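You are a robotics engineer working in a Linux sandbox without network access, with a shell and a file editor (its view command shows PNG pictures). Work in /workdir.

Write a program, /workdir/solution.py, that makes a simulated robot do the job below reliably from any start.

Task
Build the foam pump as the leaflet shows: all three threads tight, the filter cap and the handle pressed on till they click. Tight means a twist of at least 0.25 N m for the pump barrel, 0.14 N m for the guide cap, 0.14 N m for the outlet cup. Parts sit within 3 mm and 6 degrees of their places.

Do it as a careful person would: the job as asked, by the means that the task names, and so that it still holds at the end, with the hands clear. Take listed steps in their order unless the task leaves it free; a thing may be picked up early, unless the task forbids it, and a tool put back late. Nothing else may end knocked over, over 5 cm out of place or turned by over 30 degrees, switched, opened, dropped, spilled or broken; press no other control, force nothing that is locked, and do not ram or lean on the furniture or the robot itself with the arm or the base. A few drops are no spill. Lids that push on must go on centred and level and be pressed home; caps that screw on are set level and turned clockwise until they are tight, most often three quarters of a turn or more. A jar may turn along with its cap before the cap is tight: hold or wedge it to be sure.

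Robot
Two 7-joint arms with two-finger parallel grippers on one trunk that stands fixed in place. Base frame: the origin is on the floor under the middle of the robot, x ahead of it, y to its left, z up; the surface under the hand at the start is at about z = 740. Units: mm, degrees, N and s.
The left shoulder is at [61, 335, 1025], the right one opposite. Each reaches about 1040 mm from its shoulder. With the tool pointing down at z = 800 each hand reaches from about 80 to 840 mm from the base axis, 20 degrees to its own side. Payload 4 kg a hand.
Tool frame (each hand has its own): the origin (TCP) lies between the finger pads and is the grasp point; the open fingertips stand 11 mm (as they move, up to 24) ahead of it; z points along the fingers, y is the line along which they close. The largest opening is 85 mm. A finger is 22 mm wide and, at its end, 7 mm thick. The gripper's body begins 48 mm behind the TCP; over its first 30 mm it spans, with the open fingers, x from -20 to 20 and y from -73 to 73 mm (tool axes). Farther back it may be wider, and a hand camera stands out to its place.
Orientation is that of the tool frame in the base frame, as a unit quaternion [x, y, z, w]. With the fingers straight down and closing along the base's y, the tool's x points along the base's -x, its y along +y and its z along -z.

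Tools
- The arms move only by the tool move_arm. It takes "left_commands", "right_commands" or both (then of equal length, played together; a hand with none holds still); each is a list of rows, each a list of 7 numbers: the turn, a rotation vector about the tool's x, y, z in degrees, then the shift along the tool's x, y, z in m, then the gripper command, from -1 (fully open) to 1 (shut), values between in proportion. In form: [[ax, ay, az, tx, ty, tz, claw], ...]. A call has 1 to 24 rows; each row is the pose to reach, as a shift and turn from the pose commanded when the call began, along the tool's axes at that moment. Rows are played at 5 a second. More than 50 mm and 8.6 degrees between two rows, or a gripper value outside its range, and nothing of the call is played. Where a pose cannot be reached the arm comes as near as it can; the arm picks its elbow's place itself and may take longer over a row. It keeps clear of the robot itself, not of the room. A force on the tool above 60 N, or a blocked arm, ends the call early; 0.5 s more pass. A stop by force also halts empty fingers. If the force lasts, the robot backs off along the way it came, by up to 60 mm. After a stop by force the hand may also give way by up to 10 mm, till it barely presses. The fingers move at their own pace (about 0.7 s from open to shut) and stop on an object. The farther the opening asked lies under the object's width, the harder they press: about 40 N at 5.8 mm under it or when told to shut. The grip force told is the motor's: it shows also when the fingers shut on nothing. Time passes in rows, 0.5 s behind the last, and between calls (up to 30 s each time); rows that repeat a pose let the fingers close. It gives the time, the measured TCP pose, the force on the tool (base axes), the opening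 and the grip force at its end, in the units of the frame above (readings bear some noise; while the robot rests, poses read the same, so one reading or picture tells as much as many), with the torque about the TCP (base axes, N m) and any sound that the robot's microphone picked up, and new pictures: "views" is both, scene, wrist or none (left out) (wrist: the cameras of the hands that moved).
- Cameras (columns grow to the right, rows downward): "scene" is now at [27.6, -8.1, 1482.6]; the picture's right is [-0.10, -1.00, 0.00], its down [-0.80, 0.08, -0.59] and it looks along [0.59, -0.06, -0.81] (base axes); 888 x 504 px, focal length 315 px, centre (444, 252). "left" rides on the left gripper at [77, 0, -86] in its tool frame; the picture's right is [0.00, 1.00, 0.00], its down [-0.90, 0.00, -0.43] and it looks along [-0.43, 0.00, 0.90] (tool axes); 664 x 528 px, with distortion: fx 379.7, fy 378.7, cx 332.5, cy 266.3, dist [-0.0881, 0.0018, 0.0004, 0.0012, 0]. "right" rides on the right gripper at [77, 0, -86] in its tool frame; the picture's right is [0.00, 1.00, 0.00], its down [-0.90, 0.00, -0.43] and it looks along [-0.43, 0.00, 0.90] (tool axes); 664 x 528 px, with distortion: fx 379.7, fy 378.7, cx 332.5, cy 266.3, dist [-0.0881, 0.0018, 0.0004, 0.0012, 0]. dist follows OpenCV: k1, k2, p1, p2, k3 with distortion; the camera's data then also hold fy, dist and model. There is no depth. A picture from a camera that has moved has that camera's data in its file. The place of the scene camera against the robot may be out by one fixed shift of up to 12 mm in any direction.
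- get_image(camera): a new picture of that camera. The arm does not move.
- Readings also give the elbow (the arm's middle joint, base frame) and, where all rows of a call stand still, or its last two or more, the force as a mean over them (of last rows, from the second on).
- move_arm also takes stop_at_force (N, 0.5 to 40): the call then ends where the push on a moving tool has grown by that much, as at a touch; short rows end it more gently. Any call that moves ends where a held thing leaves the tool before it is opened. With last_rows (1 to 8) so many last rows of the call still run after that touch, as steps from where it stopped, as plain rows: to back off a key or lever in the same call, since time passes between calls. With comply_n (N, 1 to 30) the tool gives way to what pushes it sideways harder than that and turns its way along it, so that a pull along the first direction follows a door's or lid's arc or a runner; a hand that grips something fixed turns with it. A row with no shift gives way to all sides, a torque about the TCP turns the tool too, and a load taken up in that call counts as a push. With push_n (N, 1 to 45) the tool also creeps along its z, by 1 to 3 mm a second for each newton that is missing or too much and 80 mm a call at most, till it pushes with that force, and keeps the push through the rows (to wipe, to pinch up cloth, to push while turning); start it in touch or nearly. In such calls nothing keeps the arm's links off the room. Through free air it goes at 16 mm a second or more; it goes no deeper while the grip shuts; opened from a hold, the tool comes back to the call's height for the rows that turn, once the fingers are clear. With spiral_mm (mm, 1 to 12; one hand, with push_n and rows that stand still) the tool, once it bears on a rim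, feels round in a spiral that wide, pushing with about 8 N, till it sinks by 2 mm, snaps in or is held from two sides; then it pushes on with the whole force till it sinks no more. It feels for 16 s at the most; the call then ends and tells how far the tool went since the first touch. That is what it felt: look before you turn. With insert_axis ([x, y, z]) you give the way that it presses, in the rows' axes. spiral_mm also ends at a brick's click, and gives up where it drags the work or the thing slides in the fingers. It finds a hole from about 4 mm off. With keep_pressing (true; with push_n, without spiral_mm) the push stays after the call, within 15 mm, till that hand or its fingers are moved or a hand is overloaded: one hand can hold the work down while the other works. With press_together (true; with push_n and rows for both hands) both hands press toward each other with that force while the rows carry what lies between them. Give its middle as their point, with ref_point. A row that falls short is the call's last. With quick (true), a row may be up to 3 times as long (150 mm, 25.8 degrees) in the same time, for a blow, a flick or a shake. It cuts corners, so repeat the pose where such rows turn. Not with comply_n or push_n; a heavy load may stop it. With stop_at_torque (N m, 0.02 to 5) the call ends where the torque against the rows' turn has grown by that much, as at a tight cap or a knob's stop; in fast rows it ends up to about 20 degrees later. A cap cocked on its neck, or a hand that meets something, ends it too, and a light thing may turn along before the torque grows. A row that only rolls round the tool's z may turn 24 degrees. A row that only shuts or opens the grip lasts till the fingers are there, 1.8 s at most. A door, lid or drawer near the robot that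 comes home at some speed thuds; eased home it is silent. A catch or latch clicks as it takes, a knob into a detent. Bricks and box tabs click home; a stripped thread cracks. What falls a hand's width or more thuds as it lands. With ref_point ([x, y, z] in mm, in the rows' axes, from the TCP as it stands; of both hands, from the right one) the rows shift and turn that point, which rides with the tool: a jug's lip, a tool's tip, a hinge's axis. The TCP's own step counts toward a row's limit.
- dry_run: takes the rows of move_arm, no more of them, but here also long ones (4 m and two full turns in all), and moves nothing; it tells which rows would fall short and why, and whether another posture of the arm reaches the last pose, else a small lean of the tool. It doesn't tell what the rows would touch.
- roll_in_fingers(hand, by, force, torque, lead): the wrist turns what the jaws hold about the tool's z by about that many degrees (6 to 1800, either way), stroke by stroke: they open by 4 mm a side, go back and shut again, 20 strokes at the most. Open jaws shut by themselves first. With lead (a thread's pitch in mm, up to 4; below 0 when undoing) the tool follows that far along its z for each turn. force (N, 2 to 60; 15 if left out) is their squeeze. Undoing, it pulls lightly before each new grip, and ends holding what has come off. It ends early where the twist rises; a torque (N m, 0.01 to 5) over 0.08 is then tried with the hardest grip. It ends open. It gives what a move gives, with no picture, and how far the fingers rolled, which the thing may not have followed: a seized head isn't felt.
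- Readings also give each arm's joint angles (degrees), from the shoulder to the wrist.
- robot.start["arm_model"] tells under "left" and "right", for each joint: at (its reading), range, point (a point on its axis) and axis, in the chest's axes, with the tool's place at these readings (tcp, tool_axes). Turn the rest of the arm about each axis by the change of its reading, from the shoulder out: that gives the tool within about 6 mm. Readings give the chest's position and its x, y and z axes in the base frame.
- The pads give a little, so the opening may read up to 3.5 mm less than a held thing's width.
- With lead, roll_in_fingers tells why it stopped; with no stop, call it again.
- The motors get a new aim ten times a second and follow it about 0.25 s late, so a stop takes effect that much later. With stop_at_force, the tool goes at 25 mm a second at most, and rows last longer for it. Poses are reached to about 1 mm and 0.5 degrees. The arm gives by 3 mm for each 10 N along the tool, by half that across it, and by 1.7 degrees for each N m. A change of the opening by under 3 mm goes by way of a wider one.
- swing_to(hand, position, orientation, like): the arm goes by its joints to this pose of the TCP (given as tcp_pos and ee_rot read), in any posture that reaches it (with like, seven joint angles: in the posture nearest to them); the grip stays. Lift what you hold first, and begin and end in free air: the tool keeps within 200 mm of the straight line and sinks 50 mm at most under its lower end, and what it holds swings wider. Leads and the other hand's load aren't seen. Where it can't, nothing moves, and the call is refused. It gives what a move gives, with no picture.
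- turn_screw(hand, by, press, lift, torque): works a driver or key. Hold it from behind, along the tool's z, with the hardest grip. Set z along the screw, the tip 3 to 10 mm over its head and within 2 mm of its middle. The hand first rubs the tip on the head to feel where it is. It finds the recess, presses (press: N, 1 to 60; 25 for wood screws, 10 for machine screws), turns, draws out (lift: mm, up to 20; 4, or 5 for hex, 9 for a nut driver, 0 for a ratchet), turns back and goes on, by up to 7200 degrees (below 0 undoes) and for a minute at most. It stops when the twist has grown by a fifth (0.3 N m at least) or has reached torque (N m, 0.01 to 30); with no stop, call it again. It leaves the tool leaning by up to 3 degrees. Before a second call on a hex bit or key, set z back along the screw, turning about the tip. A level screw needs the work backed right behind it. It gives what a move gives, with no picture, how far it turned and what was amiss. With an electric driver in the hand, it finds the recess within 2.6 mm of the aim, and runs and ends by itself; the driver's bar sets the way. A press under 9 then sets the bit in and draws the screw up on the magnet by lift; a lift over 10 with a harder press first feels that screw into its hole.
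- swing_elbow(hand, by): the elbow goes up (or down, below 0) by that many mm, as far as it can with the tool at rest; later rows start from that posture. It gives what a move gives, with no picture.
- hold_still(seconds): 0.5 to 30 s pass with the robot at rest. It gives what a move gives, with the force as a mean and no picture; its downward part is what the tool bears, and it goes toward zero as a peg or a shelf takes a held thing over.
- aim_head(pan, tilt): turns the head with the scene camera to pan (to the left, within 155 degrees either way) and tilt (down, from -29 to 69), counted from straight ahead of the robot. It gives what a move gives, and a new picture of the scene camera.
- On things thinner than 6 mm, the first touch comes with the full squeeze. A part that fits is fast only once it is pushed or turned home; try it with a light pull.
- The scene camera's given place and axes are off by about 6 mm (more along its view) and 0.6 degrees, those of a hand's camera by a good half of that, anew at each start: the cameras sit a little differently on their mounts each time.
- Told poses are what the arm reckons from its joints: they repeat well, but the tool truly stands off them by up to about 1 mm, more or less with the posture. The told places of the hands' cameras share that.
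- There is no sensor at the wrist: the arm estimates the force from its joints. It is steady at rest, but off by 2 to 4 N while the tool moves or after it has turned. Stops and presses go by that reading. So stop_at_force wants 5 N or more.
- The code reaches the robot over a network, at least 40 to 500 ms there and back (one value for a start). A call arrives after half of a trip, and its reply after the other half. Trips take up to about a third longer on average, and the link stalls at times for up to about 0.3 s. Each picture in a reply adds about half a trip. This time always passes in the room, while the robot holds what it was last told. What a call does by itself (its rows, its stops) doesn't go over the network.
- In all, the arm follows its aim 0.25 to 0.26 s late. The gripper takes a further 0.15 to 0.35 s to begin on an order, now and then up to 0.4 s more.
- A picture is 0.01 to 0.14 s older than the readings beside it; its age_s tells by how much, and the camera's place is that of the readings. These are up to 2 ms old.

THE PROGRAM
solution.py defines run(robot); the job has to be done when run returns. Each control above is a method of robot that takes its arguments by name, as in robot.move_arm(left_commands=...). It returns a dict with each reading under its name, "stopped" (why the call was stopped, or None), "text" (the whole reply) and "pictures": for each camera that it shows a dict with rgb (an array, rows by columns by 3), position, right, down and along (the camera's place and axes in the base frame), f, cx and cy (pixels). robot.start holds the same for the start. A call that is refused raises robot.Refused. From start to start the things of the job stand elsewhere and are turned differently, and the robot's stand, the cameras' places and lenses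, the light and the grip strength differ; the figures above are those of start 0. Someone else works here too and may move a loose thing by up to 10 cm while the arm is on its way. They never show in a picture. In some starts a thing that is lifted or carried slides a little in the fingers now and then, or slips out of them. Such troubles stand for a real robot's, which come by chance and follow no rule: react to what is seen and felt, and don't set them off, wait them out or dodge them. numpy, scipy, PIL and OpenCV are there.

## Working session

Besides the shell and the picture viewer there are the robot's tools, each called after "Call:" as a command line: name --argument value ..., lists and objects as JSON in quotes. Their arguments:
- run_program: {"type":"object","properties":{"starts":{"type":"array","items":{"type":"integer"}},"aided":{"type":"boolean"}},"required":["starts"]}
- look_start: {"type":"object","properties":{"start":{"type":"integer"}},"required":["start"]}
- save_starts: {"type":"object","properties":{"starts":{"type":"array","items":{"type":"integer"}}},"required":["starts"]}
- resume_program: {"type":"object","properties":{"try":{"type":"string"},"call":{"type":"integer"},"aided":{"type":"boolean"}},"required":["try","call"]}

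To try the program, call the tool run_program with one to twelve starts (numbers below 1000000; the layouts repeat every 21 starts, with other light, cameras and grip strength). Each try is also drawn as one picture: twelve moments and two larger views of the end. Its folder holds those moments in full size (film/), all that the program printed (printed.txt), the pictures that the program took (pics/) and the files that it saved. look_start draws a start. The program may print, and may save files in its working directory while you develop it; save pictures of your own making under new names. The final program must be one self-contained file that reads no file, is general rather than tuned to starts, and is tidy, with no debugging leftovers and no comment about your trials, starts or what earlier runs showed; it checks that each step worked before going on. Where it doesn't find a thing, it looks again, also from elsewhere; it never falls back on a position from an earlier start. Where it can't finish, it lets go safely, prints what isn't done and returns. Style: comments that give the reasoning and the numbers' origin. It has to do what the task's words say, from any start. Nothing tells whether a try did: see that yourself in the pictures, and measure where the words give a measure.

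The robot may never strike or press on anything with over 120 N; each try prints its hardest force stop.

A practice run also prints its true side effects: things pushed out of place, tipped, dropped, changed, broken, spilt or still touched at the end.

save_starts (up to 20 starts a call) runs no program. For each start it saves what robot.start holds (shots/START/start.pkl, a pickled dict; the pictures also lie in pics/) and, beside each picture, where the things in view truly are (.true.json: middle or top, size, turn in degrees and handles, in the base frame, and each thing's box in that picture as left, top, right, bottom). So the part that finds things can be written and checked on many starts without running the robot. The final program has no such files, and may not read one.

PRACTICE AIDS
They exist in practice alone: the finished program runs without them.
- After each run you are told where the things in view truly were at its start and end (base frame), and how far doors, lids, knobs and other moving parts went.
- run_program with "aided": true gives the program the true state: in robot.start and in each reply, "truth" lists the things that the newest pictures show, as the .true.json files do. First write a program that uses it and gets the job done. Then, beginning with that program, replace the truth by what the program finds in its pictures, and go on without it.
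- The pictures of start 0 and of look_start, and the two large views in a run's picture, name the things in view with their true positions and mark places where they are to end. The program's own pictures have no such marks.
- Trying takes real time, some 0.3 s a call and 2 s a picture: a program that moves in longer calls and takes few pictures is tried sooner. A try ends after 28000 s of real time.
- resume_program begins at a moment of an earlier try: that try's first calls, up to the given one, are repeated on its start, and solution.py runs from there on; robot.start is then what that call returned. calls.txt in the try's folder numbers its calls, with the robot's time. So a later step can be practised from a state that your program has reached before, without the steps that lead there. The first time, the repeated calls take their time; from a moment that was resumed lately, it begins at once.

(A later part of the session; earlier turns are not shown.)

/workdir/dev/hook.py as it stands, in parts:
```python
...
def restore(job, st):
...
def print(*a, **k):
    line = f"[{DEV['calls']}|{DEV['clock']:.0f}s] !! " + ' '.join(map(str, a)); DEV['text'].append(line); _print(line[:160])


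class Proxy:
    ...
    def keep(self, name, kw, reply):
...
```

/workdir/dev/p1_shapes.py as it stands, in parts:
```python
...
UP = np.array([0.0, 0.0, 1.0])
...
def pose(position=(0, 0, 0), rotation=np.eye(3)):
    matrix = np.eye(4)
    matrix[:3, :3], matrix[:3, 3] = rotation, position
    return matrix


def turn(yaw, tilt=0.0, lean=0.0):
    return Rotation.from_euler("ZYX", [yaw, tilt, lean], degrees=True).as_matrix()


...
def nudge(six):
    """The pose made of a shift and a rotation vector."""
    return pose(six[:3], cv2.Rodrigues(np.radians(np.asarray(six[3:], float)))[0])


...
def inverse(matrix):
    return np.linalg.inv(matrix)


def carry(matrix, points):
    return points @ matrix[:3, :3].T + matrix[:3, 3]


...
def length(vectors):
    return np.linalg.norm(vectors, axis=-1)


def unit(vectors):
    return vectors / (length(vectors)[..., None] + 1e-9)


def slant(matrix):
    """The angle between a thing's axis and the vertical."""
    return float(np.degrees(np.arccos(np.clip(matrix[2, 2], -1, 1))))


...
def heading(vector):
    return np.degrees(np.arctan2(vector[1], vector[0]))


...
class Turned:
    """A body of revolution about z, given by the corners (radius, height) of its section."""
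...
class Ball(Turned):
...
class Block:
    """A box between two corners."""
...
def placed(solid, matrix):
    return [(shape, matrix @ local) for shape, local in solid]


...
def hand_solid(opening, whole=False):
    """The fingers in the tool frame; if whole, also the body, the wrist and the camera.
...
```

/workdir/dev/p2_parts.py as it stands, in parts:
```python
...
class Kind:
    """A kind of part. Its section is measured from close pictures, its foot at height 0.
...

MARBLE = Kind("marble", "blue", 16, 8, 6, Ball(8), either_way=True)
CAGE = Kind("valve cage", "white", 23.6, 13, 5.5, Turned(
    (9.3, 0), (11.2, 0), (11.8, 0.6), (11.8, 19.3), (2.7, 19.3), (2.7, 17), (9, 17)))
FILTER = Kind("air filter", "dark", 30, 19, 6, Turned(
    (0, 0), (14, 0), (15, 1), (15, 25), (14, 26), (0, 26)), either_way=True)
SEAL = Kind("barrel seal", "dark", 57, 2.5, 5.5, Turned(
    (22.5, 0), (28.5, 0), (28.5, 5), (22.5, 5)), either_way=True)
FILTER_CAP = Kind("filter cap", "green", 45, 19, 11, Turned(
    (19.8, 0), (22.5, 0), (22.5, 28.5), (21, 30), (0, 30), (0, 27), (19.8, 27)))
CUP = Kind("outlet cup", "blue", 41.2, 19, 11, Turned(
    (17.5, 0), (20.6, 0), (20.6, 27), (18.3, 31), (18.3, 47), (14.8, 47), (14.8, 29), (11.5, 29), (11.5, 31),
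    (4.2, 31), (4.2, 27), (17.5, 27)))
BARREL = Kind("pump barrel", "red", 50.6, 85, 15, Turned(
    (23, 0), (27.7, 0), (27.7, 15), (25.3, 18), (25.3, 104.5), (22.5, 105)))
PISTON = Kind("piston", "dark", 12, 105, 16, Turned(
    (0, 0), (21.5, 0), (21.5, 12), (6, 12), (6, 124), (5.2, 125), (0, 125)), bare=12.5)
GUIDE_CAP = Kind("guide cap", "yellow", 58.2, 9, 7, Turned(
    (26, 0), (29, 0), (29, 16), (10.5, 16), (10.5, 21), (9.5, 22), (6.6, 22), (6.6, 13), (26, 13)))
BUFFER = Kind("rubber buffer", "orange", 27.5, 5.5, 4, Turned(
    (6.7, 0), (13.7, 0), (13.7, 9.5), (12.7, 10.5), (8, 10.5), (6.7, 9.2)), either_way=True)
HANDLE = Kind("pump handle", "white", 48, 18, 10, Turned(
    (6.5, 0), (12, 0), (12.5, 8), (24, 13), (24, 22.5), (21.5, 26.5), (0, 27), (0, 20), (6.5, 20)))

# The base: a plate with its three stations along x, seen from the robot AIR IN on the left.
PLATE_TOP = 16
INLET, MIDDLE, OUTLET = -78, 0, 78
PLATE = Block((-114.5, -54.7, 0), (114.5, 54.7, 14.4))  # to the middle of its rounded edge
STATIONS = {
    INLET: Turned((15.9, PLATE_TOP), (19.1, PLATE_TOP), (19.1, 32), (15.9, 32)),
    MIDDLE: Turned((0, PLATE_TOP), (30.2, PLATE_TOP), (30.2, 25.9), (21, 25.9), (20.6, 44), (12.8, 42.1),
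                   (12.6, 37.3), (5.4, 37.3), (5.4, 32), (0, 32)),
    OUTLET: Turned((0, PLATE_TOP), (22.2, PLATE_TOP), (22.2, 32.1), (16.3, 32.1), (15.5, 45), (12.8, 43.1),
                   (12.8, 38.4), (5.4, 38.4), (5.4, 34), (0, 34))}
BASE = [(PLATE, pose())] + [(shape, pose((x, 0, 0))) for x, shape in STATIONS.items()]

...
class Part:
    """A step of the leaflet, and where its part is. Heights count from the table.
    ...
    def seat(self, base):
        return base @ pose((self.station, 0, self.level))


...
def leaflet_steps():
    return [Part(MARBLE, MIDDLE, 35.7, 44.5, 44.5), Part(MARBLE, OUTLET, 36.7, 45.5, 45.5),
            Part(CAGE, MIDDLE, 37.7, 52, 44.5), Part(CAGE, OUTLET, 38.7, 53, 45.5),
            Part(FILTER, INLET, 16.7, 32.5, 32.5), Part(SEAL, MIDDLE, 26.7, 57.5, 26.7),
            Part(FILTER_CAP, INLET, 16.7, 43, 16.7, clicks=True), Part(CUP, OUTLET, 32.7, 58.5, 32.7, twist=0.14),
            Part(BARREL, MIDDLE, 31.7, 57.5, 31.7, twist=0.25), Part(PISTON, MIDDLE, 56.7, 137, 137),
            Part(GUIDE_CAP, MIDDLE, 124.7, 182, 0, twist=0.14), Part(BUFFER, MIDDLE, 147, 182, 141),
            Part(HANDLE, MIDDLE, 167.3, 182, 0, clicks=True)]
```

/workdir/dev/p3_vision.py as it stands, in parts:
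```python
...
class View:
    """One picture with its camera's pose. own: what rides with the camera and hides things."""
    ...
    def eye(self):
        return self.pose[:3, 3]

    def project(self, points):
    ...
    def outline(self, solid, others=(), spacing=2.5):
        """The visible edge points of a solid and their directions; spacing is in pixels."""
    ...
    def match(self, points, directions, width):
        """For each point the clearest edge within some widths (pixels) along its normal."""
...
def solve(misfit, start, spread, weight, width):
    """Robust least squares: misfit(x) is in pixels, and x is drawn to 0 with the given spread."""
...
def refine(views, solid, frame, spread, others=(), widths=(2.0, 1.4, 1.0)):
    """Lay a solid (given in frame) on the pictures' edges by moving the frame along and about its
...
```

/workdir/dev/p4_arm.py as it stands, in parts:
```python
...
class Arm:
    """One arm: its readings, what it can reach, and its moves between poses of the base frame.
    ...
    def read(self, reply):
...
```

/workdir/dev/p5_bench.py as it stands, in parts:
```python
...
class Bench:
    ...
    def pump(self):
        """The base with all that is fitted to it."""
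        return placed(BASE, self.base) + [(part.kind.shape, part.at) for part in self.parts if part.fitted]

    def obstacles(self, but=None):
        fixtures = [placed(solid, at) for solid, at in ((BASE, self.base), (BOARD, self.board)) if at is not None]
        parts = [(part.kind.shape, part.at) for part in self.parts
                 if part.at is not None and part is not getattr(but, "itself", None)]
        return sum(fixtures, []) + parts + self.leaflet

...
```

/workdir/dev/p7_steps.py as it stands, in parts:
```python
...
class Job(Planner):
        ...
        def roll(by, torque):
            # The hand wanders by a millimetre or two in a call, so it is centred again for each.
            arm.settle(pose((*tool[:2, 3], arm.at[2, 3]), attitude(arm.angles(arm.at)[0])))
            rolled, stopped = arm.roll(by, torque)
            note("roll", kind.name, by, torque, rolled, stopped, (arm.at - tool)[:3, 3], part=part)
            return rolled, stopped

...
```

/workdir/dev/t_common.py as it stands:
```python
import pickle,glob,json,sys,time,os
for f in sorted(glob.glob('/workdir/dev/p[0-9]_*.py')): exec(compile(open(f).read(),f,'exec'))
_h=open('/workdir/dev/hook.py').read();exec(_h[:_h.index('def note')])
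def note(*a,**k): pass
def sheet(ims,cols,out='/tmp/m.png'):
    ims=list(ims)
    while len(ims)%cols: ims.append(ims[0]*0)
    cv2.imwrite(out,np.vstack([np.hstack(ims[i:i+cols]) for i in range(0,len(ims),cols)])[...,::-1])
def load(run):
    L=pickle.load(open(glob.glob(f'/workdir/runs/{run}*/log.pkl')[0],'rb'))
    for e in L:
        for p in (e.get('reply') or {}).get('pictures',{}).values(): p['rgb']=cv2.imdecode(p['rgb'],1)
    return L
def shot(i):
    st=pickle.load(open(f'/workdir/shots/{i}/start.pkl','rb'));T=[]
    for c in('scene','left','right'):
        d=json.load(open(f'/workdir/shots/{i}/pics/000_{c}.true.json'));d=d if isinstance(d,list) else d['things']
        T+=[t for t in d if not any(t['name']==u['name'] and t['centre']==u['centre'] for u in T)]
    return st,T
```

```bash
cd /workdir/dev; nproc; cat > col.py <<'E'
# collect views with their states from dev logs
from t_common import *
def collect(runs,tags):
    out=[]
    for f in sorted(sum([glob.glob(f'/workdir/runs/{r}*/log.pkl') for r in runs],[])):
        L=pickle.load(open(f,'rb'));pic=None;truth=[];seen={}
        for e in L:
            r=e.get('reply')
            if r:
                for t in r.get('truth',[]): seen.setdefault(t['name'],{})
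                if r.get('truth'):
                    names={t['name'] for t in r['truth']};truth=list(r['truth'])+[t for t in truth if t['name'] not in names]
                for h in('left','right'):
                    if h in r['pictures']: pic=(h,r['pictures'][h],r)
            elif e['note'] in tags and e['state']:
                out.append(dict(run=f.split('/')[3],call=e['call'],tag=e['note'],raw=e['raw'],text=e['values'],state=e['state'],hand=pic[0],pic=pic[1],truth=truth,at=e['at']))
    return out
def view_of(s):
    a=s['state']['arms'][s['hand']=='right'];p=dict(s['pic']);p['rgb']=cv2.imdecode(p['rgb'],1)
    return View(p,a['at']@a['camera'],placed(hand_solid(a['width']),a['at'])),a
class R0:
    start={'chest position':np.array([0,0,1025.])}
def job_of(s):
    j=Job.__new__(Job);j.parts=leaflet_steps();j.arms=[Arm.__new__(Arm),Arm.__new__(Arm)]
    for a,n in zip(j.arms,('left','right')): a.name=n;a.side=1 if n=='left' else -1
    restore(j,copy.deepcopy(s['state']));return j
E
cat > f1.py <<'E'
# bundle fit of the sections
from col import *
from multiprocessing import Pool
cv2.setNumThreads(1)
S=collect(['018','019','021'],('hold','measure'))
KINDS={k.name:k for k in(MARBLE,CAGE,FILTER,SEAL,FILTER_CAP,CUP,BARREL,PISTON,GUIDE_CAP,BUFFER,HANDLE)}
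def weights(shape,local):
    # how each edge point follows the corners
    flat=np.c_[np.hypot(local[:,0],local[:,1]),local[:,2]];a=shape.section;side=np.roll(a,-1,0)-a;off=flat[:,None]-a
    t=np.clip((off*side).sum(2)/(side*side).sum(1),0,1);d=length(off-t[...,None]*side);i=d.argmin(1);t=t[np.arange(len(i)),i]
    W=np.zeros((len(i),len(a)));W[np.arange(len(i)),i]=1-t;W[np.arange(len(i)),(i+1)%len(a)]+=t;return W
def fit(name):
    kind=KINDS[name];obs=[]
    for s in S:
        if s['raw'][0]!=name: continue
        v,a=view_of(s)
        if s['tag']=='hold':
            if slant(s['raw'][2])>5 or abs(s['raw'][2][2,3]+s['raw'][2][0,3]*1.2)>2.6: continue
            at=a['at']@a['hold'];g=pose(carry(at,UP*kind.grip),a['at'][:3,:3]);obs.append([v,g,inverse(g)@at,np.array([.4,.4,.5,.3,1.5 if kind is SEAL else .4,0]),[],np.zeros(6),'h'])
        elif s['raw'][1]>.5 and slant(s['raw'][2])<.1:
            at=s['raw'][2].copy();at[2,3]=758 if kind is SEAL and at[2,3]>750 else 740
            j=job_of(s);oth=[o for o in j.obstacles() if length((o[1]-at)[:3,3])>16 or isinstance(o[0],Block)]
            obs.append([v,at,np.eye(4),np.array([3,3,.6,.2,.2,0]),oth,np.zeros(6),'m'])
    sec0=kind.shape.section.copy();n=len(sec0);ball=kind is MARBLE;p=np.zeros(1 if ball else 2*n)
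    def shape_of(p):
        if ball: return Ball(8+p[0])
        return Turned(*(sec0+p.reshape(-1,2)))
    prior=np.ones(1)/1. if ball else np.array([[1e4 if r==0 else 1/.5**2,1e4 if z==0 else 1/.5**2] for r,z in sec0]).ravel()
    for it,width in enumerate((2,1.5,1.2,1,1,1)):
        sh=shape_of(p);H=np.diag(prior);g=prior*p;keep=[];fits=[];seenw=np.zeros(n)
        for o in obs:
            v,fr,loc,sp,oth,x,_=o;loc=loc@pose(-UP*p[0]) if ball else loc;at=fr@nudge(x)@loc
            P,D=v.outline([(sh,at)],oth)
            if len(P)<12: keep.append(None);continue
            px,N,w=v.match(P,D,width);local=carry(inverse(at),P);res=lambda Q:((v.project(Q)-px)*N).sum(1);e=res(P)
            free=np.flatnonzero(sp);A=np.array([(res(carry(fr@nudge(x+.01*np.eye(6)[i])@loc,local))-e)/.01 for i in free]).T
            if ball: B=((res(P+.01*unit(P-carry(at,UP*sh.radius)))-e)/.01)[:,None]
            else:
                W=weights(sh,local);dr=(res(P+.01*unit(local*(1,1,0))@at[:3,:3].T)-e)/.01;dz=(res(P+.01*at[:3,2])-e)/.01
                B=np.stack([W*dr[:,None],W*dz[:,None]],2).reshape(len(P),-1);seenw+=(W*((w>0)&(abs(e)<.9))[:,None]).sum(0)/len(obs)
            t=.15*w/(1+(e/(.6*width))**2);fits.append(np.mean((w>0)&(abs(e)<.9)))
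            AA=A.T@(t[:,None]*A)+np.diag(1/sp[free]**2);AB=A.T@(t[:,None]*B);ga=A.T@(t*e)+x[free]/sp[free]**2;K=np.linalg.inv(AA)
            H=H+B.T@(t[:,None]*B)-AB.T@K@AB;g=g+B.T@(t*e)-AB.T@K@ga;keep.append((K,AB,ga,free))
        dp=-np.linalg.solve(H,g);p=p+dp
        for o,k in zip(obs,keep):
            if k: o[5][k[3]]-=k[0]@(k[2]+k[1]@dp)
    out=f"{name} n={len(obs)} fit={np.mean(fits):.2f} hold x={np.round(np.mean([o[5] for o in obs if o[6]=='h'],0),2)[[0,2,4]].tolist()} table dz={np.mean([o[5][2] for o in obs if o[6]=='m']):.2f}\n  "
    return out+(str(8+p) if ball else ' '.join(f"({a[0]:.1f},{a[1]:.1f})>({b[0]:.2f},{b[1]:.2f})[{w:.0f}]" for a,b,w in zip(sec0,sec0+p.reshape(-1,2),seenw) if a[0]>0))
with Pool(4) as P:
    for r in P.imap(fit,sys.argv[1:] or list(KINDS)): print(r,flush=True)
E
OMP_NUM_THREADS=1 OPENBLAS_NUM_THREADS=1 timeout 550 python3 f1.py
```

```text
2
marble n=72 fit=0.83 hold x=[-0.15, -0.13, -0.0] table dz=0.04
  [7.7]
valve cage n=71 fit=0.80 hold x=[-0.04, 0.02, -0.02] table dz=0.06
  (9.3,0.0)>(9.46,0.00)[0] (11.2,0.0)>(11.30,0.00)[7] (11.8,0.6)>(11.94,1.11)[39] (11.8,19.3)>(11.93,18.63)[69] (2.7,19.3)>(2.58,19.32)[16] (2.7,17.0)>(2.89,16.87)[6] (9.0,17.0)>(9.00,17.00)[0]
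air filter n=35 fit=0.71 hold x=[-0.07, 0.0, -0.0] table dz=0.06
  (14.0,0.0)>(13.92,0.00)[8] (15.0,1.0)>(14.88,1.81)[51] (15.0,25.0)>(14.80,24.69)[80] (14.0,26.0)>(13.56,26.38)[50]
barrel seal n=37 fit=0.73 hold x=[-0.36, -0.38, -0.7] table dz=0.04
  (22.5,0.0)>(22.53,0.00)[78] (28.5,0.0)>(28.29,0.00)[60] (28.5,5.0)>(28.47,3.35)[143] (22.5,5.0)>(22.63,4.56)[105]
filter cap n=33 fit=0.84 hold x=[-0.08, -0.01, 0.02] table dz=0.07
  (19.8,0.0)>(19.80,0.00)[0] (22.5,0.0)>(22.50,0.00)[78] (22.5,28.5)>(22.47,28.44)[139] (21.0,30.0)>(21.01,30.06)[104] (19.8,27.0)>(19.80,27.00)[0]
outlet cup n=34 fit=0.68 hold x=[-0.17, -0.11, 0.0] table dz=0.07
  (17.5,0.0)>(17.49,-0.00)[0] (20.6,0.0)>(20.67,0.00)[64] (20.6,27.0)>(20.92,25.83)[35] (18.3,31.0)>(17.92,30.59)[20] (18.3,47.0)>(18.44,46.89)[119] (14.8,47.0)>(15.08,46.87)[83] (14.8,29.0)>(13.92,30.57)[28] (11.5,29.0)>(11.47,29.01)[4] (11.5,31.0)>(11.38,30.95)[15] (4.2,31.0)>(4.69,31.02)[16] (4.2,27.0)>(4.66,27.19)[9] (17.5,27.0)>(17.50,27.00)[0]
pump barrel n=37 fit=0.73 hold x=[0.05, -0.0, 0.0] table dz=-0.05
  (23.0,0.0)>(22.36,-0.00)[9] (27.7,0.0)>(27.54,0.00)[53] (27.7,15.0)>(27.55,15.15)[61] (25.3,18.0)>(25.40,17.28)[94] (25.3,104.5)>(25.14,104.18)[98] (22.5,105.0)>(22.89,105.33)[78]
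piston n=30 fit=0.76 hold x=[-0.09, 0.07, -0.14] table dz=0.07
  (21.5,0.0)>(21.17,0.00)[31] (21.5,12.0)>(21.14,11.40)[61] (6.0,12.0)>(6.11,11.85)[70] (6.0,124.0)>(5.86,123.56)[76] (5.2,125.0)>(4.81,124.97)[18]
guide cap n=32 fit=0.68 hold x=[-0.27, -0.13, 0.04] table dz=0.18
  (26.0,0.0)>(26.00,0.00)[0] (29.0,0.0)>(29.10,0.00)[67] (29.0,16.0)>(28.76,15.73)[122] (10.5,16.0)>(10.94,15.85)[29] (10.5,21.0)>(10.92,20.67)[48] (9.5,22.0)>(9.95,21.81)[47] (6.6,22.0)>(6.39,21.92)[39] (6.6,13.0)>(6.35,14.26)[17] (26.0,13.0)>(26.00,13.00)[0]
rubber buffer n=36 fit=0.78 hold x=[-0.33, -0.27, 0.0] table dz=0.12
  (6.7,0.0)>(7.02,0.00)[14] (13.7,0.0)>(13.68,0.00)[41] (13.7,9.5)>(14.03,9.33)[79] (12.7,10.5)>(12.93,10.83)[55] (8.0,10.5)>(7.64,10.78)[35] (6.7,9.2)>(6.49,9.23)[40]
pump handle n=32 fit=0.81 hold x=[-0.01, 0.16, 0.05] table dz=0.18
  (6.5,0.0)>(6.50,0.00)[0] (12.0,0.0)>(12.11,-0.00)[0] (12.5,8.0)>(12.50,8.00)[0] (24.0,13.0)>(24.03,13.79)[67] (24.0,22.5)>(23.93,22.45)[99] (21.5,26.5)>(21.96,25.60)[117] (6.5,20.0)>(6.50,20.00)[0]
```

```bash
cd /workdir/dev; cp -r p?_*.py old/ 2>/dev/null; python3 - <<'E'
import re
s=open('p2_parts.py').read()
a=s.index('MARBLE = Kind');b=s.index('# The base: a plate')
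s=s[:a]+'''MARBLE = Kind("marble", "blue", 16, 7.7, 6, Ball(7.7), either_way=True)
CAGE = Kind("valve cage", "white", 23.6, 13, 5.5, Turned(
    (9.4, 0), (11.3, 0), (11.9, 1.1), (11.9, 18.6), (2.6, 19.3), (2.8, 17), (9, 17)))
FILTER = Kind("air filter", "dark", 30, 19, 6, Turned(
    (0, 0), (13.8, 0), (14.9, 1.8), (14.8, 24.7), (13.6, 26.3), (0, 26.3)), either_way=True)
SEAL = Kind("barrel seal", "dark", 57, 2.5, 5.5, Turned(
    (22.5, 0), (28.3, 0), (28.5, 3.3), (22.6, 4.6)), either_way=True)
FILTER_CAP = Kind("filter cap", "green", 45, 19, 11, Turned(
    (19.8, 0), (22.5, 0), (22.5, 28.5), (21, 30), (0, 30), (0, 27), (19.8, 27)))
CUP = Kind("outlet cup", "blue", 41.2, 19, 11, Turned(
    (17.5, 0), (20.7, 0), (20.9, 25.8), (18, 30.6), (18.4, 46.9), (15.1, 46.9), (14, 30.6), (11.4, 31), (4.7, 31),
    (4.7, 27), (17.5, 27)))
BARREL = Kind("pump barrel", "red", 50.6, 85, 15, Turned(
    (22.4, 0), (27.5, 0), (27.5, 15.1), (25.4, 17.3), (25.1, 104.2), (22.9, 105.3)))
PISTON = Kind("piston", "dark", 12, 105, 16, Turned(
    (0, 0), (21.2, 0), (21.1, 11.4), (6.1, 11.9), (5.9, 123.6), (4.8, 125), (0, 125)), bare=12.5)
GUIDE_CAP = Kind("guide cap", "yellow", 58.2, 9, 7, Turned(
    (26, 0), (29.1, 0), (28.8, 15.7), (10.9, 15.9), (10.9, 20.7), (9.9, 21.8), (6.4, 21.9), (6.4, 14), (26, 13)))
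BUFFER = Kind("rubber buffer", "orange", 27.5, 5.5, 4, Turned(
    (7, 0), (13.7, 0), (14, 9.3), (12.9, 10.8), (7.6, 10.8), (6.5, 9.2)), either_way=True)
HANDLE = Kind("pump handle", "white", 48, 18, 10, Turned(
    (6.5, 0), (12, 0), (12.5, 8), (24, 13.8), (24, 22.5), (22, 25.6), (0, 27), (0, 20), (6.5, 20)))

'''+s[b:]
open('p2_parts.py','w').write(s)
E
sed -i 's/return Ball(8+p\[0\])/return Ball(kind.shape.radius+p[0])/; s/str(8+p)/str(kind.shape.radius+p)/; s/Pool(4)/Pool(2)/' f1.py
sed -i "s/at=a\['at'\]@a\['hold'\];g=/at=a['at']@a['hold']@pose(UP*(.3 if kind is MARBLE else 0));g=/" f1.py
OMP_NUM_THREADS=1 OPENBLAS_NUM_THREADS=1 timeout 570 python3 f1.py 'barrel seal' 'guide cap' 'rubber buffer' 'outlet cup' piston 'pump handle' 'pump barrel'
```

```text
barrel seal n=37 fit=0.74 hold x=[-0.16, -0.2, -1.73] table dz=-0.02
  (22.5,0.0)>(22.52,0.00)[71] (28.3,0.0)>(27.93,0.00)[30] (28.5,3.3)>(28.66,2.83)[148] (22.6,4.6)>(22.45,4.76)[105]
guide cap n=32 fit=0.77 hold x=[-0.28, -0.07, 0.07] table dz=0.26
  (26.0,0.0)>(25.90,-0.00)[0] (29.1,0.0)>(29.08,0.00)[61] (28.8,15.7)>(28.57,15.99)[158] (10.9,15.9)>(10.97,15.91)[31] (10.9,20.7)>(11.04,20.91)[56] (9.9,21.8)>(9.95,21.81)[47] (6.4,21.9)>(6.38,21.96)[40] (6.4,14.0)>(6.19,14.55)[17] (26.0,13.0)>(26.00,13.00)[0]
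rubber buffer n=36 fit=0.78 hold x=[-0.32, -0.25, 0.01] table dz=0.12
  (7.0,0.0)>(7.07,0.00)[13] (13.7,0.0)>(13.67,0.00)[40] (14.0,9.3)>(14.03,9.36)[80] (12.9,10.8)>(12.94,10.89)[55] (7.6,10.8)>(7.63,10.84)[35] (6.5,9.2)>(6.48,9.27)[40]
outlet cup n=34 fit=0.70 hold x=[-0.15, -0.09, 0.01] table dz=0.07
  (17.5,0.0)>(17.49,-0.00)[0] (20.7,0.0)>(20.64,0.00)[65] (20.9,25.8)>(20.99,24.85)[47] (18.0,30.6)>(17.83,30.45)[19] (18.4,46.9)>(18.44,46.92)[118] (15.1,46.9)>(15.07,46.91)[84] (14.0,30.6)>(13.72,31.04)[31] (11.4,31.0)>(11.30,31.02)[15] (4.7,31.0)>(4.70,31.05)[17] (4.7,27.0)>(4.66,27.23)[10] (17.5,27.0)>(17.50,27.00)[0]
piston n=30 fit=0.78 hold x=[-0.13, 0.02, -0.16] table dz=0.06
  (21.2,0.0)>(21.20,0.00)[33] (21.1,11.4)>(21.08,11.33)[64] (6.1,11.9)>(6.12,11.68)[55] (5.9,123.6)>(5.85,123.43)[72] (4.8,125.0)>(4.81,124.91)[19]
pump handle n=32 fit=0.83 hold x=[-0.02, 0.15, 0.05] table dz=0.18
  (6.5,0.0)>(6.50,-0.00)[0] (12.0,0.0)>(12.16,-0.00)[0] (12.5,8.0)>(12.50,8.00)[0] (24.0,13.8)>(24.04,13.83)[67] (24.0,22.5)>(23.93,22.44)[99] (22.0,25.6)>(21.96,25.58)[118] (6.5,20.0)>(6.50,20.00)[0]
pump barrel n=37 fit=0.74 hold x=[0.03, -0.02, 0.01] table dz=-0.05
  (22.4,0.0)>(22.31,0.00)[9] (27.5,0.0)>(27.54,-0.00)[52] (27.5,15.1)>(27.55,15.15)[61] (25.4,17.3)>(25.39,17.13)[92] (25.1,104.2)>(25.14,104.04)[99] (22.9,105.3)>(22.98,105.29)[85]
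```

```bash
cd /workdir/dev; cat > v1.py <<'E'
from col import *
S=collect(['021_start58','021_start61','021_start63'],('hold',))
ims=[]
for s in S:
    if s['raw'][0] in('barrel seal','rubber buffer') and len(ims)<4 and (s['run'],s['call']) in(('021_start58',109),('021_start61',246),('021_start63',95),('021_start58',114)):
        v,a=view_of(s);im=(255*(v.rgb/255)**.6).astype(np.uint8)[::-1,::-1];ims.append(np.ascontiguousarray(im))
sheet(ims,2)
E
python3 v1.py
```

```text
(no output)
```

View /tmp/m.png

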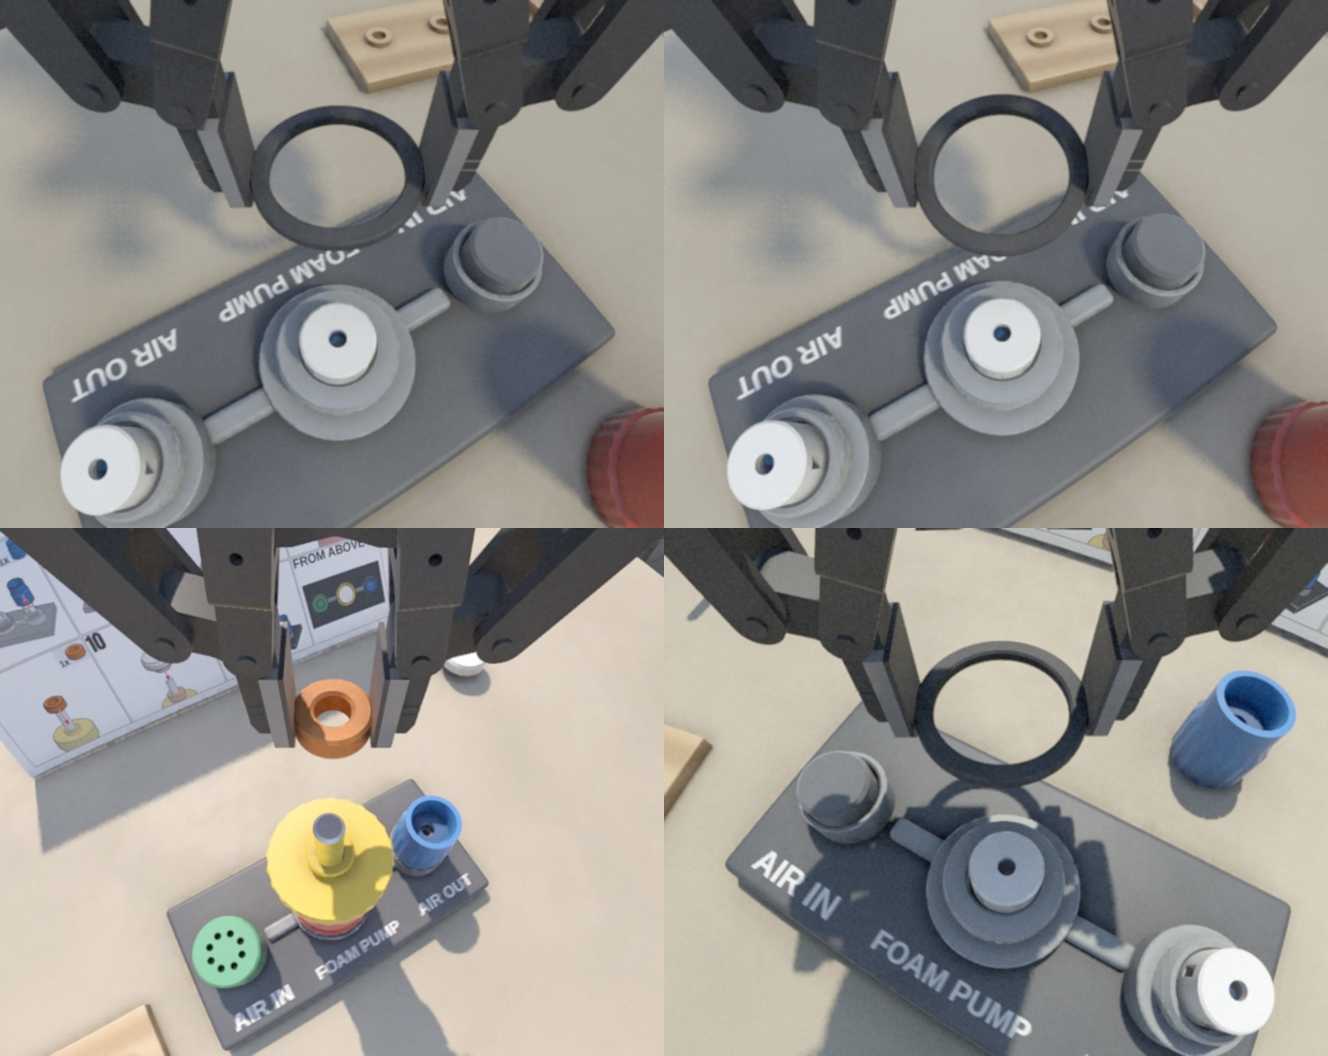

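```bash
cd /workdir/dev; python3 - <<'E'
s=open('p2_parts.py').read()
s=s.replace("(22.5, 0), (28.3, 0), (28.5, 3.3), (22.6, 4.6))","(22.5, 0), (28, 0), (28.6, 2.9), (22.5, 4.7))")
s=s.replace("(26, 0), (29.1, 0), (28.8, 15.7), (10.9, 15.9), (10.9, 20.7), (9.9, 21.8), (6.4, 21.9), (6.4, 14), (26, 13))","(26, 0), (29.1, 0), (28.6, 16), (11, 16), (11, 20.9), (10, 21.9), (6.4, 21.9), (6.4, 14.5), (26, 13))")
s=s.replace("(17.5, 0), (20.7, 0), (20.9, 25.8), (18, 30.6), (18.4, 46.9), (15.1, 46.9), (14, 30.6), (11.4, 31), (4.7, 31),\n    (4.7, 27), (17.5, 27)))","(17.5, 0), (20.7, 0), (21, 25), (17.9, 30.5), (18.4, 46.9), (15.1, 46.9), (13.8, 31), (11.4, 31), (4.7, 31),\n    (4.7, 27), (17.5, 27)))")
open('p2_parts.py','w').write(s)
E
cat > f2.py <<'E'
# bundle fit of the base and the levels
from col import *
S=collect(['019','021'],('base',))
S=[s for i,s in enumerate(S) if i%2==int(sys.argv[1]) and 'start58' not in s['run']]
def weights(shape,local):
    flat=np.c_[np.hypot(local[:,0],local[:,1]),local[:,2]];a=shape.section;side=np.roll(a,-1,0)-a;off=flat[:,None]-a
    t=np.clip((off*side).sum(2)/(side*side).sum(1),0,1);d=length(off-t[...,None]*side);i=d.argmin(1);t=t[np.arange(len(i)),i]
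    W=np.zeros((len(i),len(a)));W[np.arange(len(i)),i]=1-t;W[np.arange(len(i)),(i+1)%len(a)]+=t;return W
ST=list(STATIONS.items());idx=np.cumsum([0]+[2*len(s.section) for _,s in ST]);NP=idx[-1];IX=NP;IPL=NP+3;IL=IPL+3;n=IL+13
prior=np.full(n,1/.5**2)
for k,(x,s) in enumerate(ST): prior[idx[k]:idx[k+1]:2][s.section[:,0]==0]=1e4
prior[IX+1]=1e4;p=np.zeros(n);obs=[]
for s in S:
    j=job_of(s);v,a=view_of(s);fr=s['raw'][0].copy();fr[2,3]=740
    oth=[(q.kind.shape,q.at) for q in j.parts if q.seated and not q.fitted]
    if a['held'] is not None: oth+=placed(j.parts[a['held']].kind.solid,a['at']@a['hold'])
    v.rgb=v.rgb.astype(np.uint8)
    obs.append([v,fr,[(i,q) for i,q in enumerate(j.parts) if q.fitted],oth,np.zeros(6)])
sp=np.array([2,2,.6,.2,.2,1.5])
for it,width in enumerate((1.8,1.3,1,1)):
    H=np.diag(prior);g=prior*p;keep=[];fits=[];seenw=np.zeros(n)
    sts=[Turned(*(s.section+p[idx[k]:idx[k+1]].reshape(-1,2))) for k,(x,s) in enumerate(ST)]
    plate=Block(PLATE.low-(p[IPL],p[IPL+1],0),PLATE.high+p[IPL:IPL+3])
    for v,fr,parts,oth,x in obs:
        v.rgb=v.rgb.astype(np.float32);now=fr@nudge(x)
        items=[('p',0,plate,pose())]+[('s',k,sts[k],pose((ST[k][0]+p[IX+k],0,0))) for k in range(3)]+[('l',i,q.kind.shape,pose((q.station+p[IX+1+q.station//78],0,q.level+p[IL+i]))) for i,q in parts]
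        solid=[(sh,now@at) for _,_,sh,at in items];As,Bs,es,ws=[],[],[],[]
        for (ty,k,sh,loc),me in zip(items,solid):
            P,D=v.outline([me],[o for o in solid if o is not me]+oth,spacing=3.5)
            if len(P)<3: continue
            px,N,w=v.match(P,D,width);res=lambda Q:((v.project(Q)-px)*N).sum(1);e=res(P);lb=carry(inverse(now),P);local=carry(inverse(me[1]),P)
            d=lambda u:(res(P+.01*u)-e)/.01
            As.append(np.array([(res(carry(fr@nudge(x+.01*np.eye(6)[i]),lb))-e)/.01 for i in range(6)]).T);B=np.zeros((len(P),n));dz=d(UP)
            if ty=='p': B[:,IPL]=d(now[:3,0])*np.sign(lb[:,0]);B[:,IPL+1]=d(now[:3,1])*np.sign(lb[:,1]);B[:,IPL+2]=dz
            elif ty=='s':
                W=weights(sh,local);B[:,idx[k]:idx[k+1]]=np.stack([W*d(unit(local*(1,1,0))@now[:3,:3].T)[:,None],W*dz[:,None]],2).reshape(len(P),-1);B[:,IX+k]=d(now[:3,0])
                seenw[idx[k]:idx[k+1]:2]+=(W*((w>0)&(abs(e)<.9))[:,None]).sum(0)/len(obs)
            else: B[:,IL+k]=dz;B[:,IX+1+int(round(loc[0,3]/78))]=d(now[:3,0])
            Bs.append(B);es.append(e);ws.append(w)
        v.slopes={};v.rgb=v.rgb.astype(np.uint8)
        A,B,e,w=np.vstack(As),np.vstack(Bs),np.concatenate(es),np.concatenate(ws)
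        t=.15*w/(1+(e/(.6*width))**2);fits.append(np.mean((w>0)&(abs(e)<.9)))
        AA=A.T@(t[:,None]*A)+np.diag(1/sp**2);AB=A.T@(t[:,None]*B);ga=A.T@(t*e)+x/sp**2;K=np.linalg.inv(AA)
        H=H+B.T@(t[:,None]*B)-AB.T@K@AB;g=g+B.T@(t*e)-AB.T@K@ga;keep.append((K,AB,ga))
    dp=-np.linalg.solve(H,g);p=p+dp
    for o,k in zip(obs,keep): o[4]-=k[0]@(k[2]+k[1]@dp)
    print(it,len(obs),np.mean(fits),np.round(np.mean([o[4] for o in obs],0),2).tolist(),np.round(np.std([o[4] for o in obs],0),2).tolist(),flush=True)
for k,(x,s) in enumerate(ST): print(x,round(p[IX+k],2),' '.join(f"({a[0]:.1f},{a[1]:.1f})>({b[0]:.1f},{b[1]:.1f})[{w:.0f}]" for a,b,w in zip(s.section,s.section+p[idx[k]:idx[k+1]].reshape(-1,2),seenw[idx[k]:idx[k+1]:2]) if a[0]>0))
print('plate',np.round(PLATE.high+p[IPL:IPL+3],2).tolist());print([(q.kind.name,q.level,round(float(q.level+p[IL+i]),1)) for i,q in enumerate(leaflet_steps())])
E
export OMP_NUM_THREADS=1 OPENBLAS_NUM_THREADS=1; (timeout 570 python3 f2.py 0 > /tmp/a0 2>&1 & timeout 570 python3 f2.py 1 > /tmp/a1 2>&1; wait); cat /tmp/a0; tail -5 /tmp/a1
```

```text
0 243 0.6248820274750058 [-0.02, -0.06, 0.04, -0.03, 0.01, -0.01] [0.09, 0.08, 0.23, 0.08, 0.06, 0.03]
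1 243 0.6745971280245056 [-0.02, -0.07, 0.05, -0.03, 0.02, -0.01] [0.11, 0.11, 0.28, 0.09, 0.07, 0.04]
2 243 0.6845952682495294 [-0.02, -0.07, 0.05, -0.03, 0.02, -0.01] [0.12, 0.12, 0.29, 0.08, 0.07, 0.05]
3 243 0.6931049533186667 [-0.02, -0.07, 0.05, -0.03, 0.02, -0.01] [0.13, 0.13, 0.3, 0.08, 0.07, 0.05]
-78 0.05 (15.9,16.0)>(16.0,16.7)[4] (19.1,16.0)>(19.0,17.4)[12] (19.1,32.0)>(19.1,32.1)[22] (15.9,32.0)>(15.8,31.7)[15]
0 0.01 (30.2,16.0)>(30.0,16.7)[21] (30.2,25.9)>(30.1,26.1)[53] (21.0,25.9)>(21.2,26.0)[9] (20.6,44.0)>(20.6,44.0)[32] (12.8,42.1)>(12.7,42.3)[10] (12.6,37.3)>(12.6,37.6)[4] (5.4,37.3)>(5.4,37.2)[1] (5.4,32.0)>(5.3,31.9)[0]
78 -0.06 (22.2,16.0)>(22.0,17.0)[24] (22.2,32.1)>(22.1,32.2)[38] (16.3,32.1)>(16.3,32.5)[6] (15.5,45.0)>(15.3,44.9)[17] (12.8,43.1)>(12.6,43.4)[10] (12.8,38.4)>(12.6,38.8)[4] (5.4,38.4)>(5.3,38.7)[2] (5.4,34.0)>(5.6,34.1)[1]
plate [114.67, 54.86, 14.09]
[('marble', 35.7, 36.1), ('marble', 36.7, 36.6), ('valve cage', 37.7, 37.9), ('valve cage', 38.7, 38.5), ('air filter', 16.7, 16.6), ('barrel seal', 26.7, 26.3), ('filter cap', 16.7, 17.5), ('outlet cup', 32.7, 33.1), ('pump barrel', 31.7, 31.8), ('piston', 56.7, 56.7), ('guide cap', 124.7, 125.7), ('rubber buffer', 147, 147.3), ('pump handle', 167.3, 167.3)]
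-78 0.09 (15.9,16.0)>(16.0,16.7)[4] (19.1,16.0)>(19.0,17.3)[11] (19.1,32.0)>(19.0,32.1)[22] (15.9,32.0)>(15.8,31.7)[15]
0 0.01 (30.2,16.0)>(29.9,16.7)[20] (30.2,25.9)>(30.1,26.1)[54] (21.0,25.9)>(21.2,26.1)[9] (20.6,44.0)>(20.6,44.0)[33] (12.8,42.1)>(12.7,42.3)[11] (12.6,37.3)>(12.6,37.8)[4] (5.4,37.3)>(5.4,37.2)[1] (5.4,32.0)>(5.5,32.0)[0]
78 -0.07 (22.2,16.0)>(22.0,17.0)[25] (22.2,32.1)>(22.1,32.2)[38] (16.3,32.1)>(16.3,32.5)[7] (15.5,45.0)>(15.3,44.9)[17] (12.8,43.1)>(12.6,43.4)[10] (12.8,38.4)>(12.6,38.8)[4] (5.4,38.4)>(5.3,38.7)[2] (5.4,34.0)>(5.6,34.1)[1]
plate [114.69, 54.93, 13.98]
[('marble', 35.7, 35.8), ('marble', 36.7, 37.1), ('valve cage', 37.7, 37.8), ('valve cage', 38.7, 38.6), ('air filter', 16.7, 16.5), ('barrel seal', 26.7, 26.6), ('filter cap', 16.7, 17.7), ('outlet cup', 32.7, 33.1), ('pump barrel', 31.7, 31.9), ('piston', 56.7, 56.8), ('guide cap', 124.7, 125.7), ('rubber buffer', 147, 147.0), ('pump handle', 167.3, 167.3)]
```

```bash
cd /workdir/dev; python3 - <<'E'
s=open('p2_parts.py').read()
a=s.index('PLATE_TOP = 16');b=s.index('BASE = [')
s=s[:a]+'''PLATE_TOP = 17
INLET, MIDDLE, OUTLET = -78, 0, 78
PLATE = Block((-114.7, -54.9, 0), (114.7, 54.9, 14))  # to the middle of its rounded edge
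STATIONS = {
    INLET: Turned((15.9, PLATE_TOP), (19, PLATE_TOP), (19, 32.1), (15.9, 31.7)),
    MIDDLE: Turned((0, PLATE_TOP), (30, PLATE_TOP), (30.1, 26.1), (21.2, 26.1), (20.6, 44), (12.7, 42.3),
                   (12.6, 37.7), (5.4, 37.3), (5.4, 32), (0, 32)),
    OUTLET: Turned((0, PLATE_TOP), (22, PLATE_TOP), (22.1, 32.2), (16.3, 32.5), (15.3, 44.9), (12.6, 43.4),
                   (12.6, 38.8), (5.4, 38.7), (5.4, 34), (0, 34))}
'''+s[b:]
a=s.index('    return [Part(MARBLE')
s=s[:a]+'''    return [Part(MARBLE, MIDDLE, 36, 44.5, 44.5), Part(MARBLE, OUTLET, 37, 45.5, 45.5),
            Part(CAGE, MIDDLE, 37.8, 52, 44.5), Part(CAGE, OUTLET, 38.6, 53, 45.5),
            Part(FILTER, INLET, 16.7, 32.5, 32.5), Part(SEAL, MIDDLE, 26.5, 57.5, 26.5),
            Part(FILTER_CAP, INLET, 17.5, 43, 17, clicks=True), Part(CUP, OUTLET, 33.1, 58.5, 32.7, twist=0.14),
            Part(BARREL, MIDDLE, 31.9, 57.5, 31.7, twist=0.25), Part(PISTON, MIDDLE, 56.7, 137, 137),
            Part(GUIDE_CAP, MIDDLE, 125.7, 182, 0, twist=0.14), Part(BUFFER, MIDDLE, 147.2, 182, 141),
            Part(HANDLE, MIDDLE, 167.3, 182, 0, clicks=True)]
'''
open('p2_parts.py','w').write(s)
E
cat > f3.py <<'E'
from col import *
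import collections
from multiprocessing import Pool
cv2.setNumThreads(1)
S=collect(['019','021'],('hold',))
def one(i):
    s=S[i];j=job_of(s);v,a=view_of(s);arm=j.arms[s['hand']=='right'];part=arm.held;kind=part.kind
    if length((arm.at-part.seat(j.base))[:2,3])>70: return None
    for q in j.parts:
        if q.fitted: q.at=q.seat(j.base)
    if kind is MARBLE: arm.hold=arm.hold@pose(UP*.3)
    tb=[t for t in s['truth'] if t['name']=='foam pump base'][0];R=turn(heading(arm.at[:3,0]))
    h0=arm.hold.copy();mid0=carry(arm.at@h0,UP*kind.shape.height/2)
    t=min([t for t in s['truth'] if t['name']==kind.name],key=lambda t:length(t['centre']-mid0))
    grip=arm.at@pose(carry(h0,UP*kind.grip));solid=placed(kind.solid,inverse(grip)@arm.at@h0);out=[]
    for sp in([0,0,0,0,0,0],[.3,.3,.5,0,.2,0],[1,.3,1,0,1,0]):
        fr,fit=refine([v],solid,grip,sp) if any(sp) else (grip,0);out.append(((carry(fr@solid[0][1],UP*kind.shape.height/2)-t['centre'])@R)[0])
    free,fit2=refine([v],solid,grip,[2,.3,2,0,2,0]);off=inverse(grip)@free
    ts=carry(pose(tb['centre'],turn(tb['yaw'])),np.array([part.station,0,0.]));pump=placed(j.pump(),inverse(j.base));oth=arm.load()
    for sp in([2,2,0,0,0,1.5],[2,2,.6,0,0,1.5],[2,2,.6,.2,.2,1.5],[2,2,1.5,.3,.3,1.5]):
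        fr,fit=refine([v],pump,j.base,sp,oth);out.append(((carry(fr,np.array([part.station,0,part.mouth]))-ts)@R)[0])
    rod=[0,0]
    if kind in(GUIDE_CAP,BUFFER,HANDLE):
        at=j.parts[9].seat(fr);f2,ff=refine([v],PISTON.solid,at,[1,1,.2,.6,.6,0],[o for o in placed(pump,fr) if o[0] is not PISTON.shape]+oth)
        rod=((carry(f2,UP*125)-carry(at,UP*125))@R)[:2]
    return kind.name,out,[off[0,3],off[2,3],np.degrees(off[0,2])],rod,s['run'],s['call']
with Pool(2) as P: Rs=[r for r in P.map(one,range(len(S))) if r]
pickle.dump(Rs,open('/tmp/f3.pkl','wb'))
G=collections.defaultdict(list)
for r in Rs:
    if abs(r[1][0])<2.5 and abs(r[2][2])<6: G[r[0]].append(r);G['all'].append(r)
for k,rs in G.items():
    o=np.array([r[1] for r in rs]);print(f'{k:13s}',len(rs),'free',np.round(np.median([r[2] for r in rs],0),1),np.round(np.std([r[2] for r in rs],0),1),' | '.join(' '.join(f'{(o[:,b]-o[:,a]).mean():+.2f}/{(o[:,b]-o[:,a]).std():.2f}' for b in range(3,7)) for a in((1,) if k!='all' else range(3))))
print([(r[4][4:],r[5],np.round(r[3],1).tolist()) for r in Rs if r[0]=='rubber buffer'])
E
export OMP_NUM_THREADS=1 OPENBLAS_NUM_THREADS=1; timeout 570 python3 f3.py
```

```text
marble        32 free [-0.3 -0.3 -0. ] [0.8 0.9 0. ] -0.25/0.40 -0.27/0.42 -0.31/0.44 -0.31/0.44
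all           206 free [-0.2  0.1 -0. ] [0.6 0.8 0.9] -0.04/0.61 -0.04/0.64 -0.10/0.61 -0.10/0.62 | +0.08/0.58 +0.08/0.61 +0.02/0.57 +0.01/0.58 | +0.19/0.64 +0.20/0.65 +0.14/0.60 +0.13/0.60
valve cage    32 free [-0.1  0.1 -0.4] [0.4 0.6 1.4] -0.21/0.30 -0.19/0.34 -0.29/0.32 -0.30/0.32
air filter    15 free [-0.5  0.1  0.2] [0.7 0.6 0.4] -0.18/0.31 -0.10/0.40 -0.10/0.38 -0.10/0.38
barrel seal   18 free [-0.3 -0.1 -1.9] [0.4 0.4 0.6] -0.31/0.47 -0.33/0.47 -0.36/0.45 -0.36/0.45
filter cap    15 free [-0.  -0.   0.1] [0.2 0.5 0.2] +0.21/0.49 +0.16/0.62 +0.15/0.64 +0.14/0.66
outlet cup    15 free [-0.2 -0.  -0.1] [0.2 0.4 0.2] +0.13/0.42 +0.16/0.35 +0.03/0.35 -0.01/0.36
pump barrel   15 free [ 0.1 -0.  -0. ] [0.4 0.8 0.3] +0.16/0.34 +0.15/0.34 +0.06/0.30 +0.04/0.31
piston        15 free [-1.1  1.3  0.3] [0.9 1.  0.4] +0.79/0.60 +0.76/0.62 +0.43/0.53 +0.40/0.55
guide cap     15 free [-0.4  0.   0.1] [0.5 0.5 0.2] +0.42/0.50 +0.39/0.53 +0.56/0.61 +0.57/0.63
rubber buffer 19 free [-0.6  0.1 -0.5] [0.3 0.6 0.4] +0.62/0.67 +0.66/0.72 +0.56/0.56 +0.57/0.55
pump handle   15 free [-0.1  0.3  0.2] [0.3 0.5 0.2] +0.11/0.63 +0.13/0.66 +0.19/0.57 +0.19/0.58
[('start12', 253, [0.2, -0.1]), ('start20', 267, [-0.1, -0.1]), ('start3', 285, [0.2, 0.2]), ('start7', 257, [-0.4, 0.6]), ('start7', 262, [-0.3, 0.5]), ('start42', 245, [-0.6, 0.6]), ('start42', 250, [-0.5, 0.4]), ('start59', 254, [0.1, 0.1]), ('start60', 249, [-0.2, 0.4]), ('start61', 246, [0.2, -0.1]), ('start61', 252, [0.2, -0.0]), ('start61', 258, [0.1, -0.1]), ('start62', 266, [0.2, -0.1]), ('start63', 250, [0.0, 0.2]), ('start64', 242, [0.4, 0.1]), ('start65', 252, [0.3, 0.0]), ('start66', 261, [0.3, 0.2]), ('start67', 245, [-0.1, 0.4]), ('start68', 247, [-0.3, -0.1])]
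```

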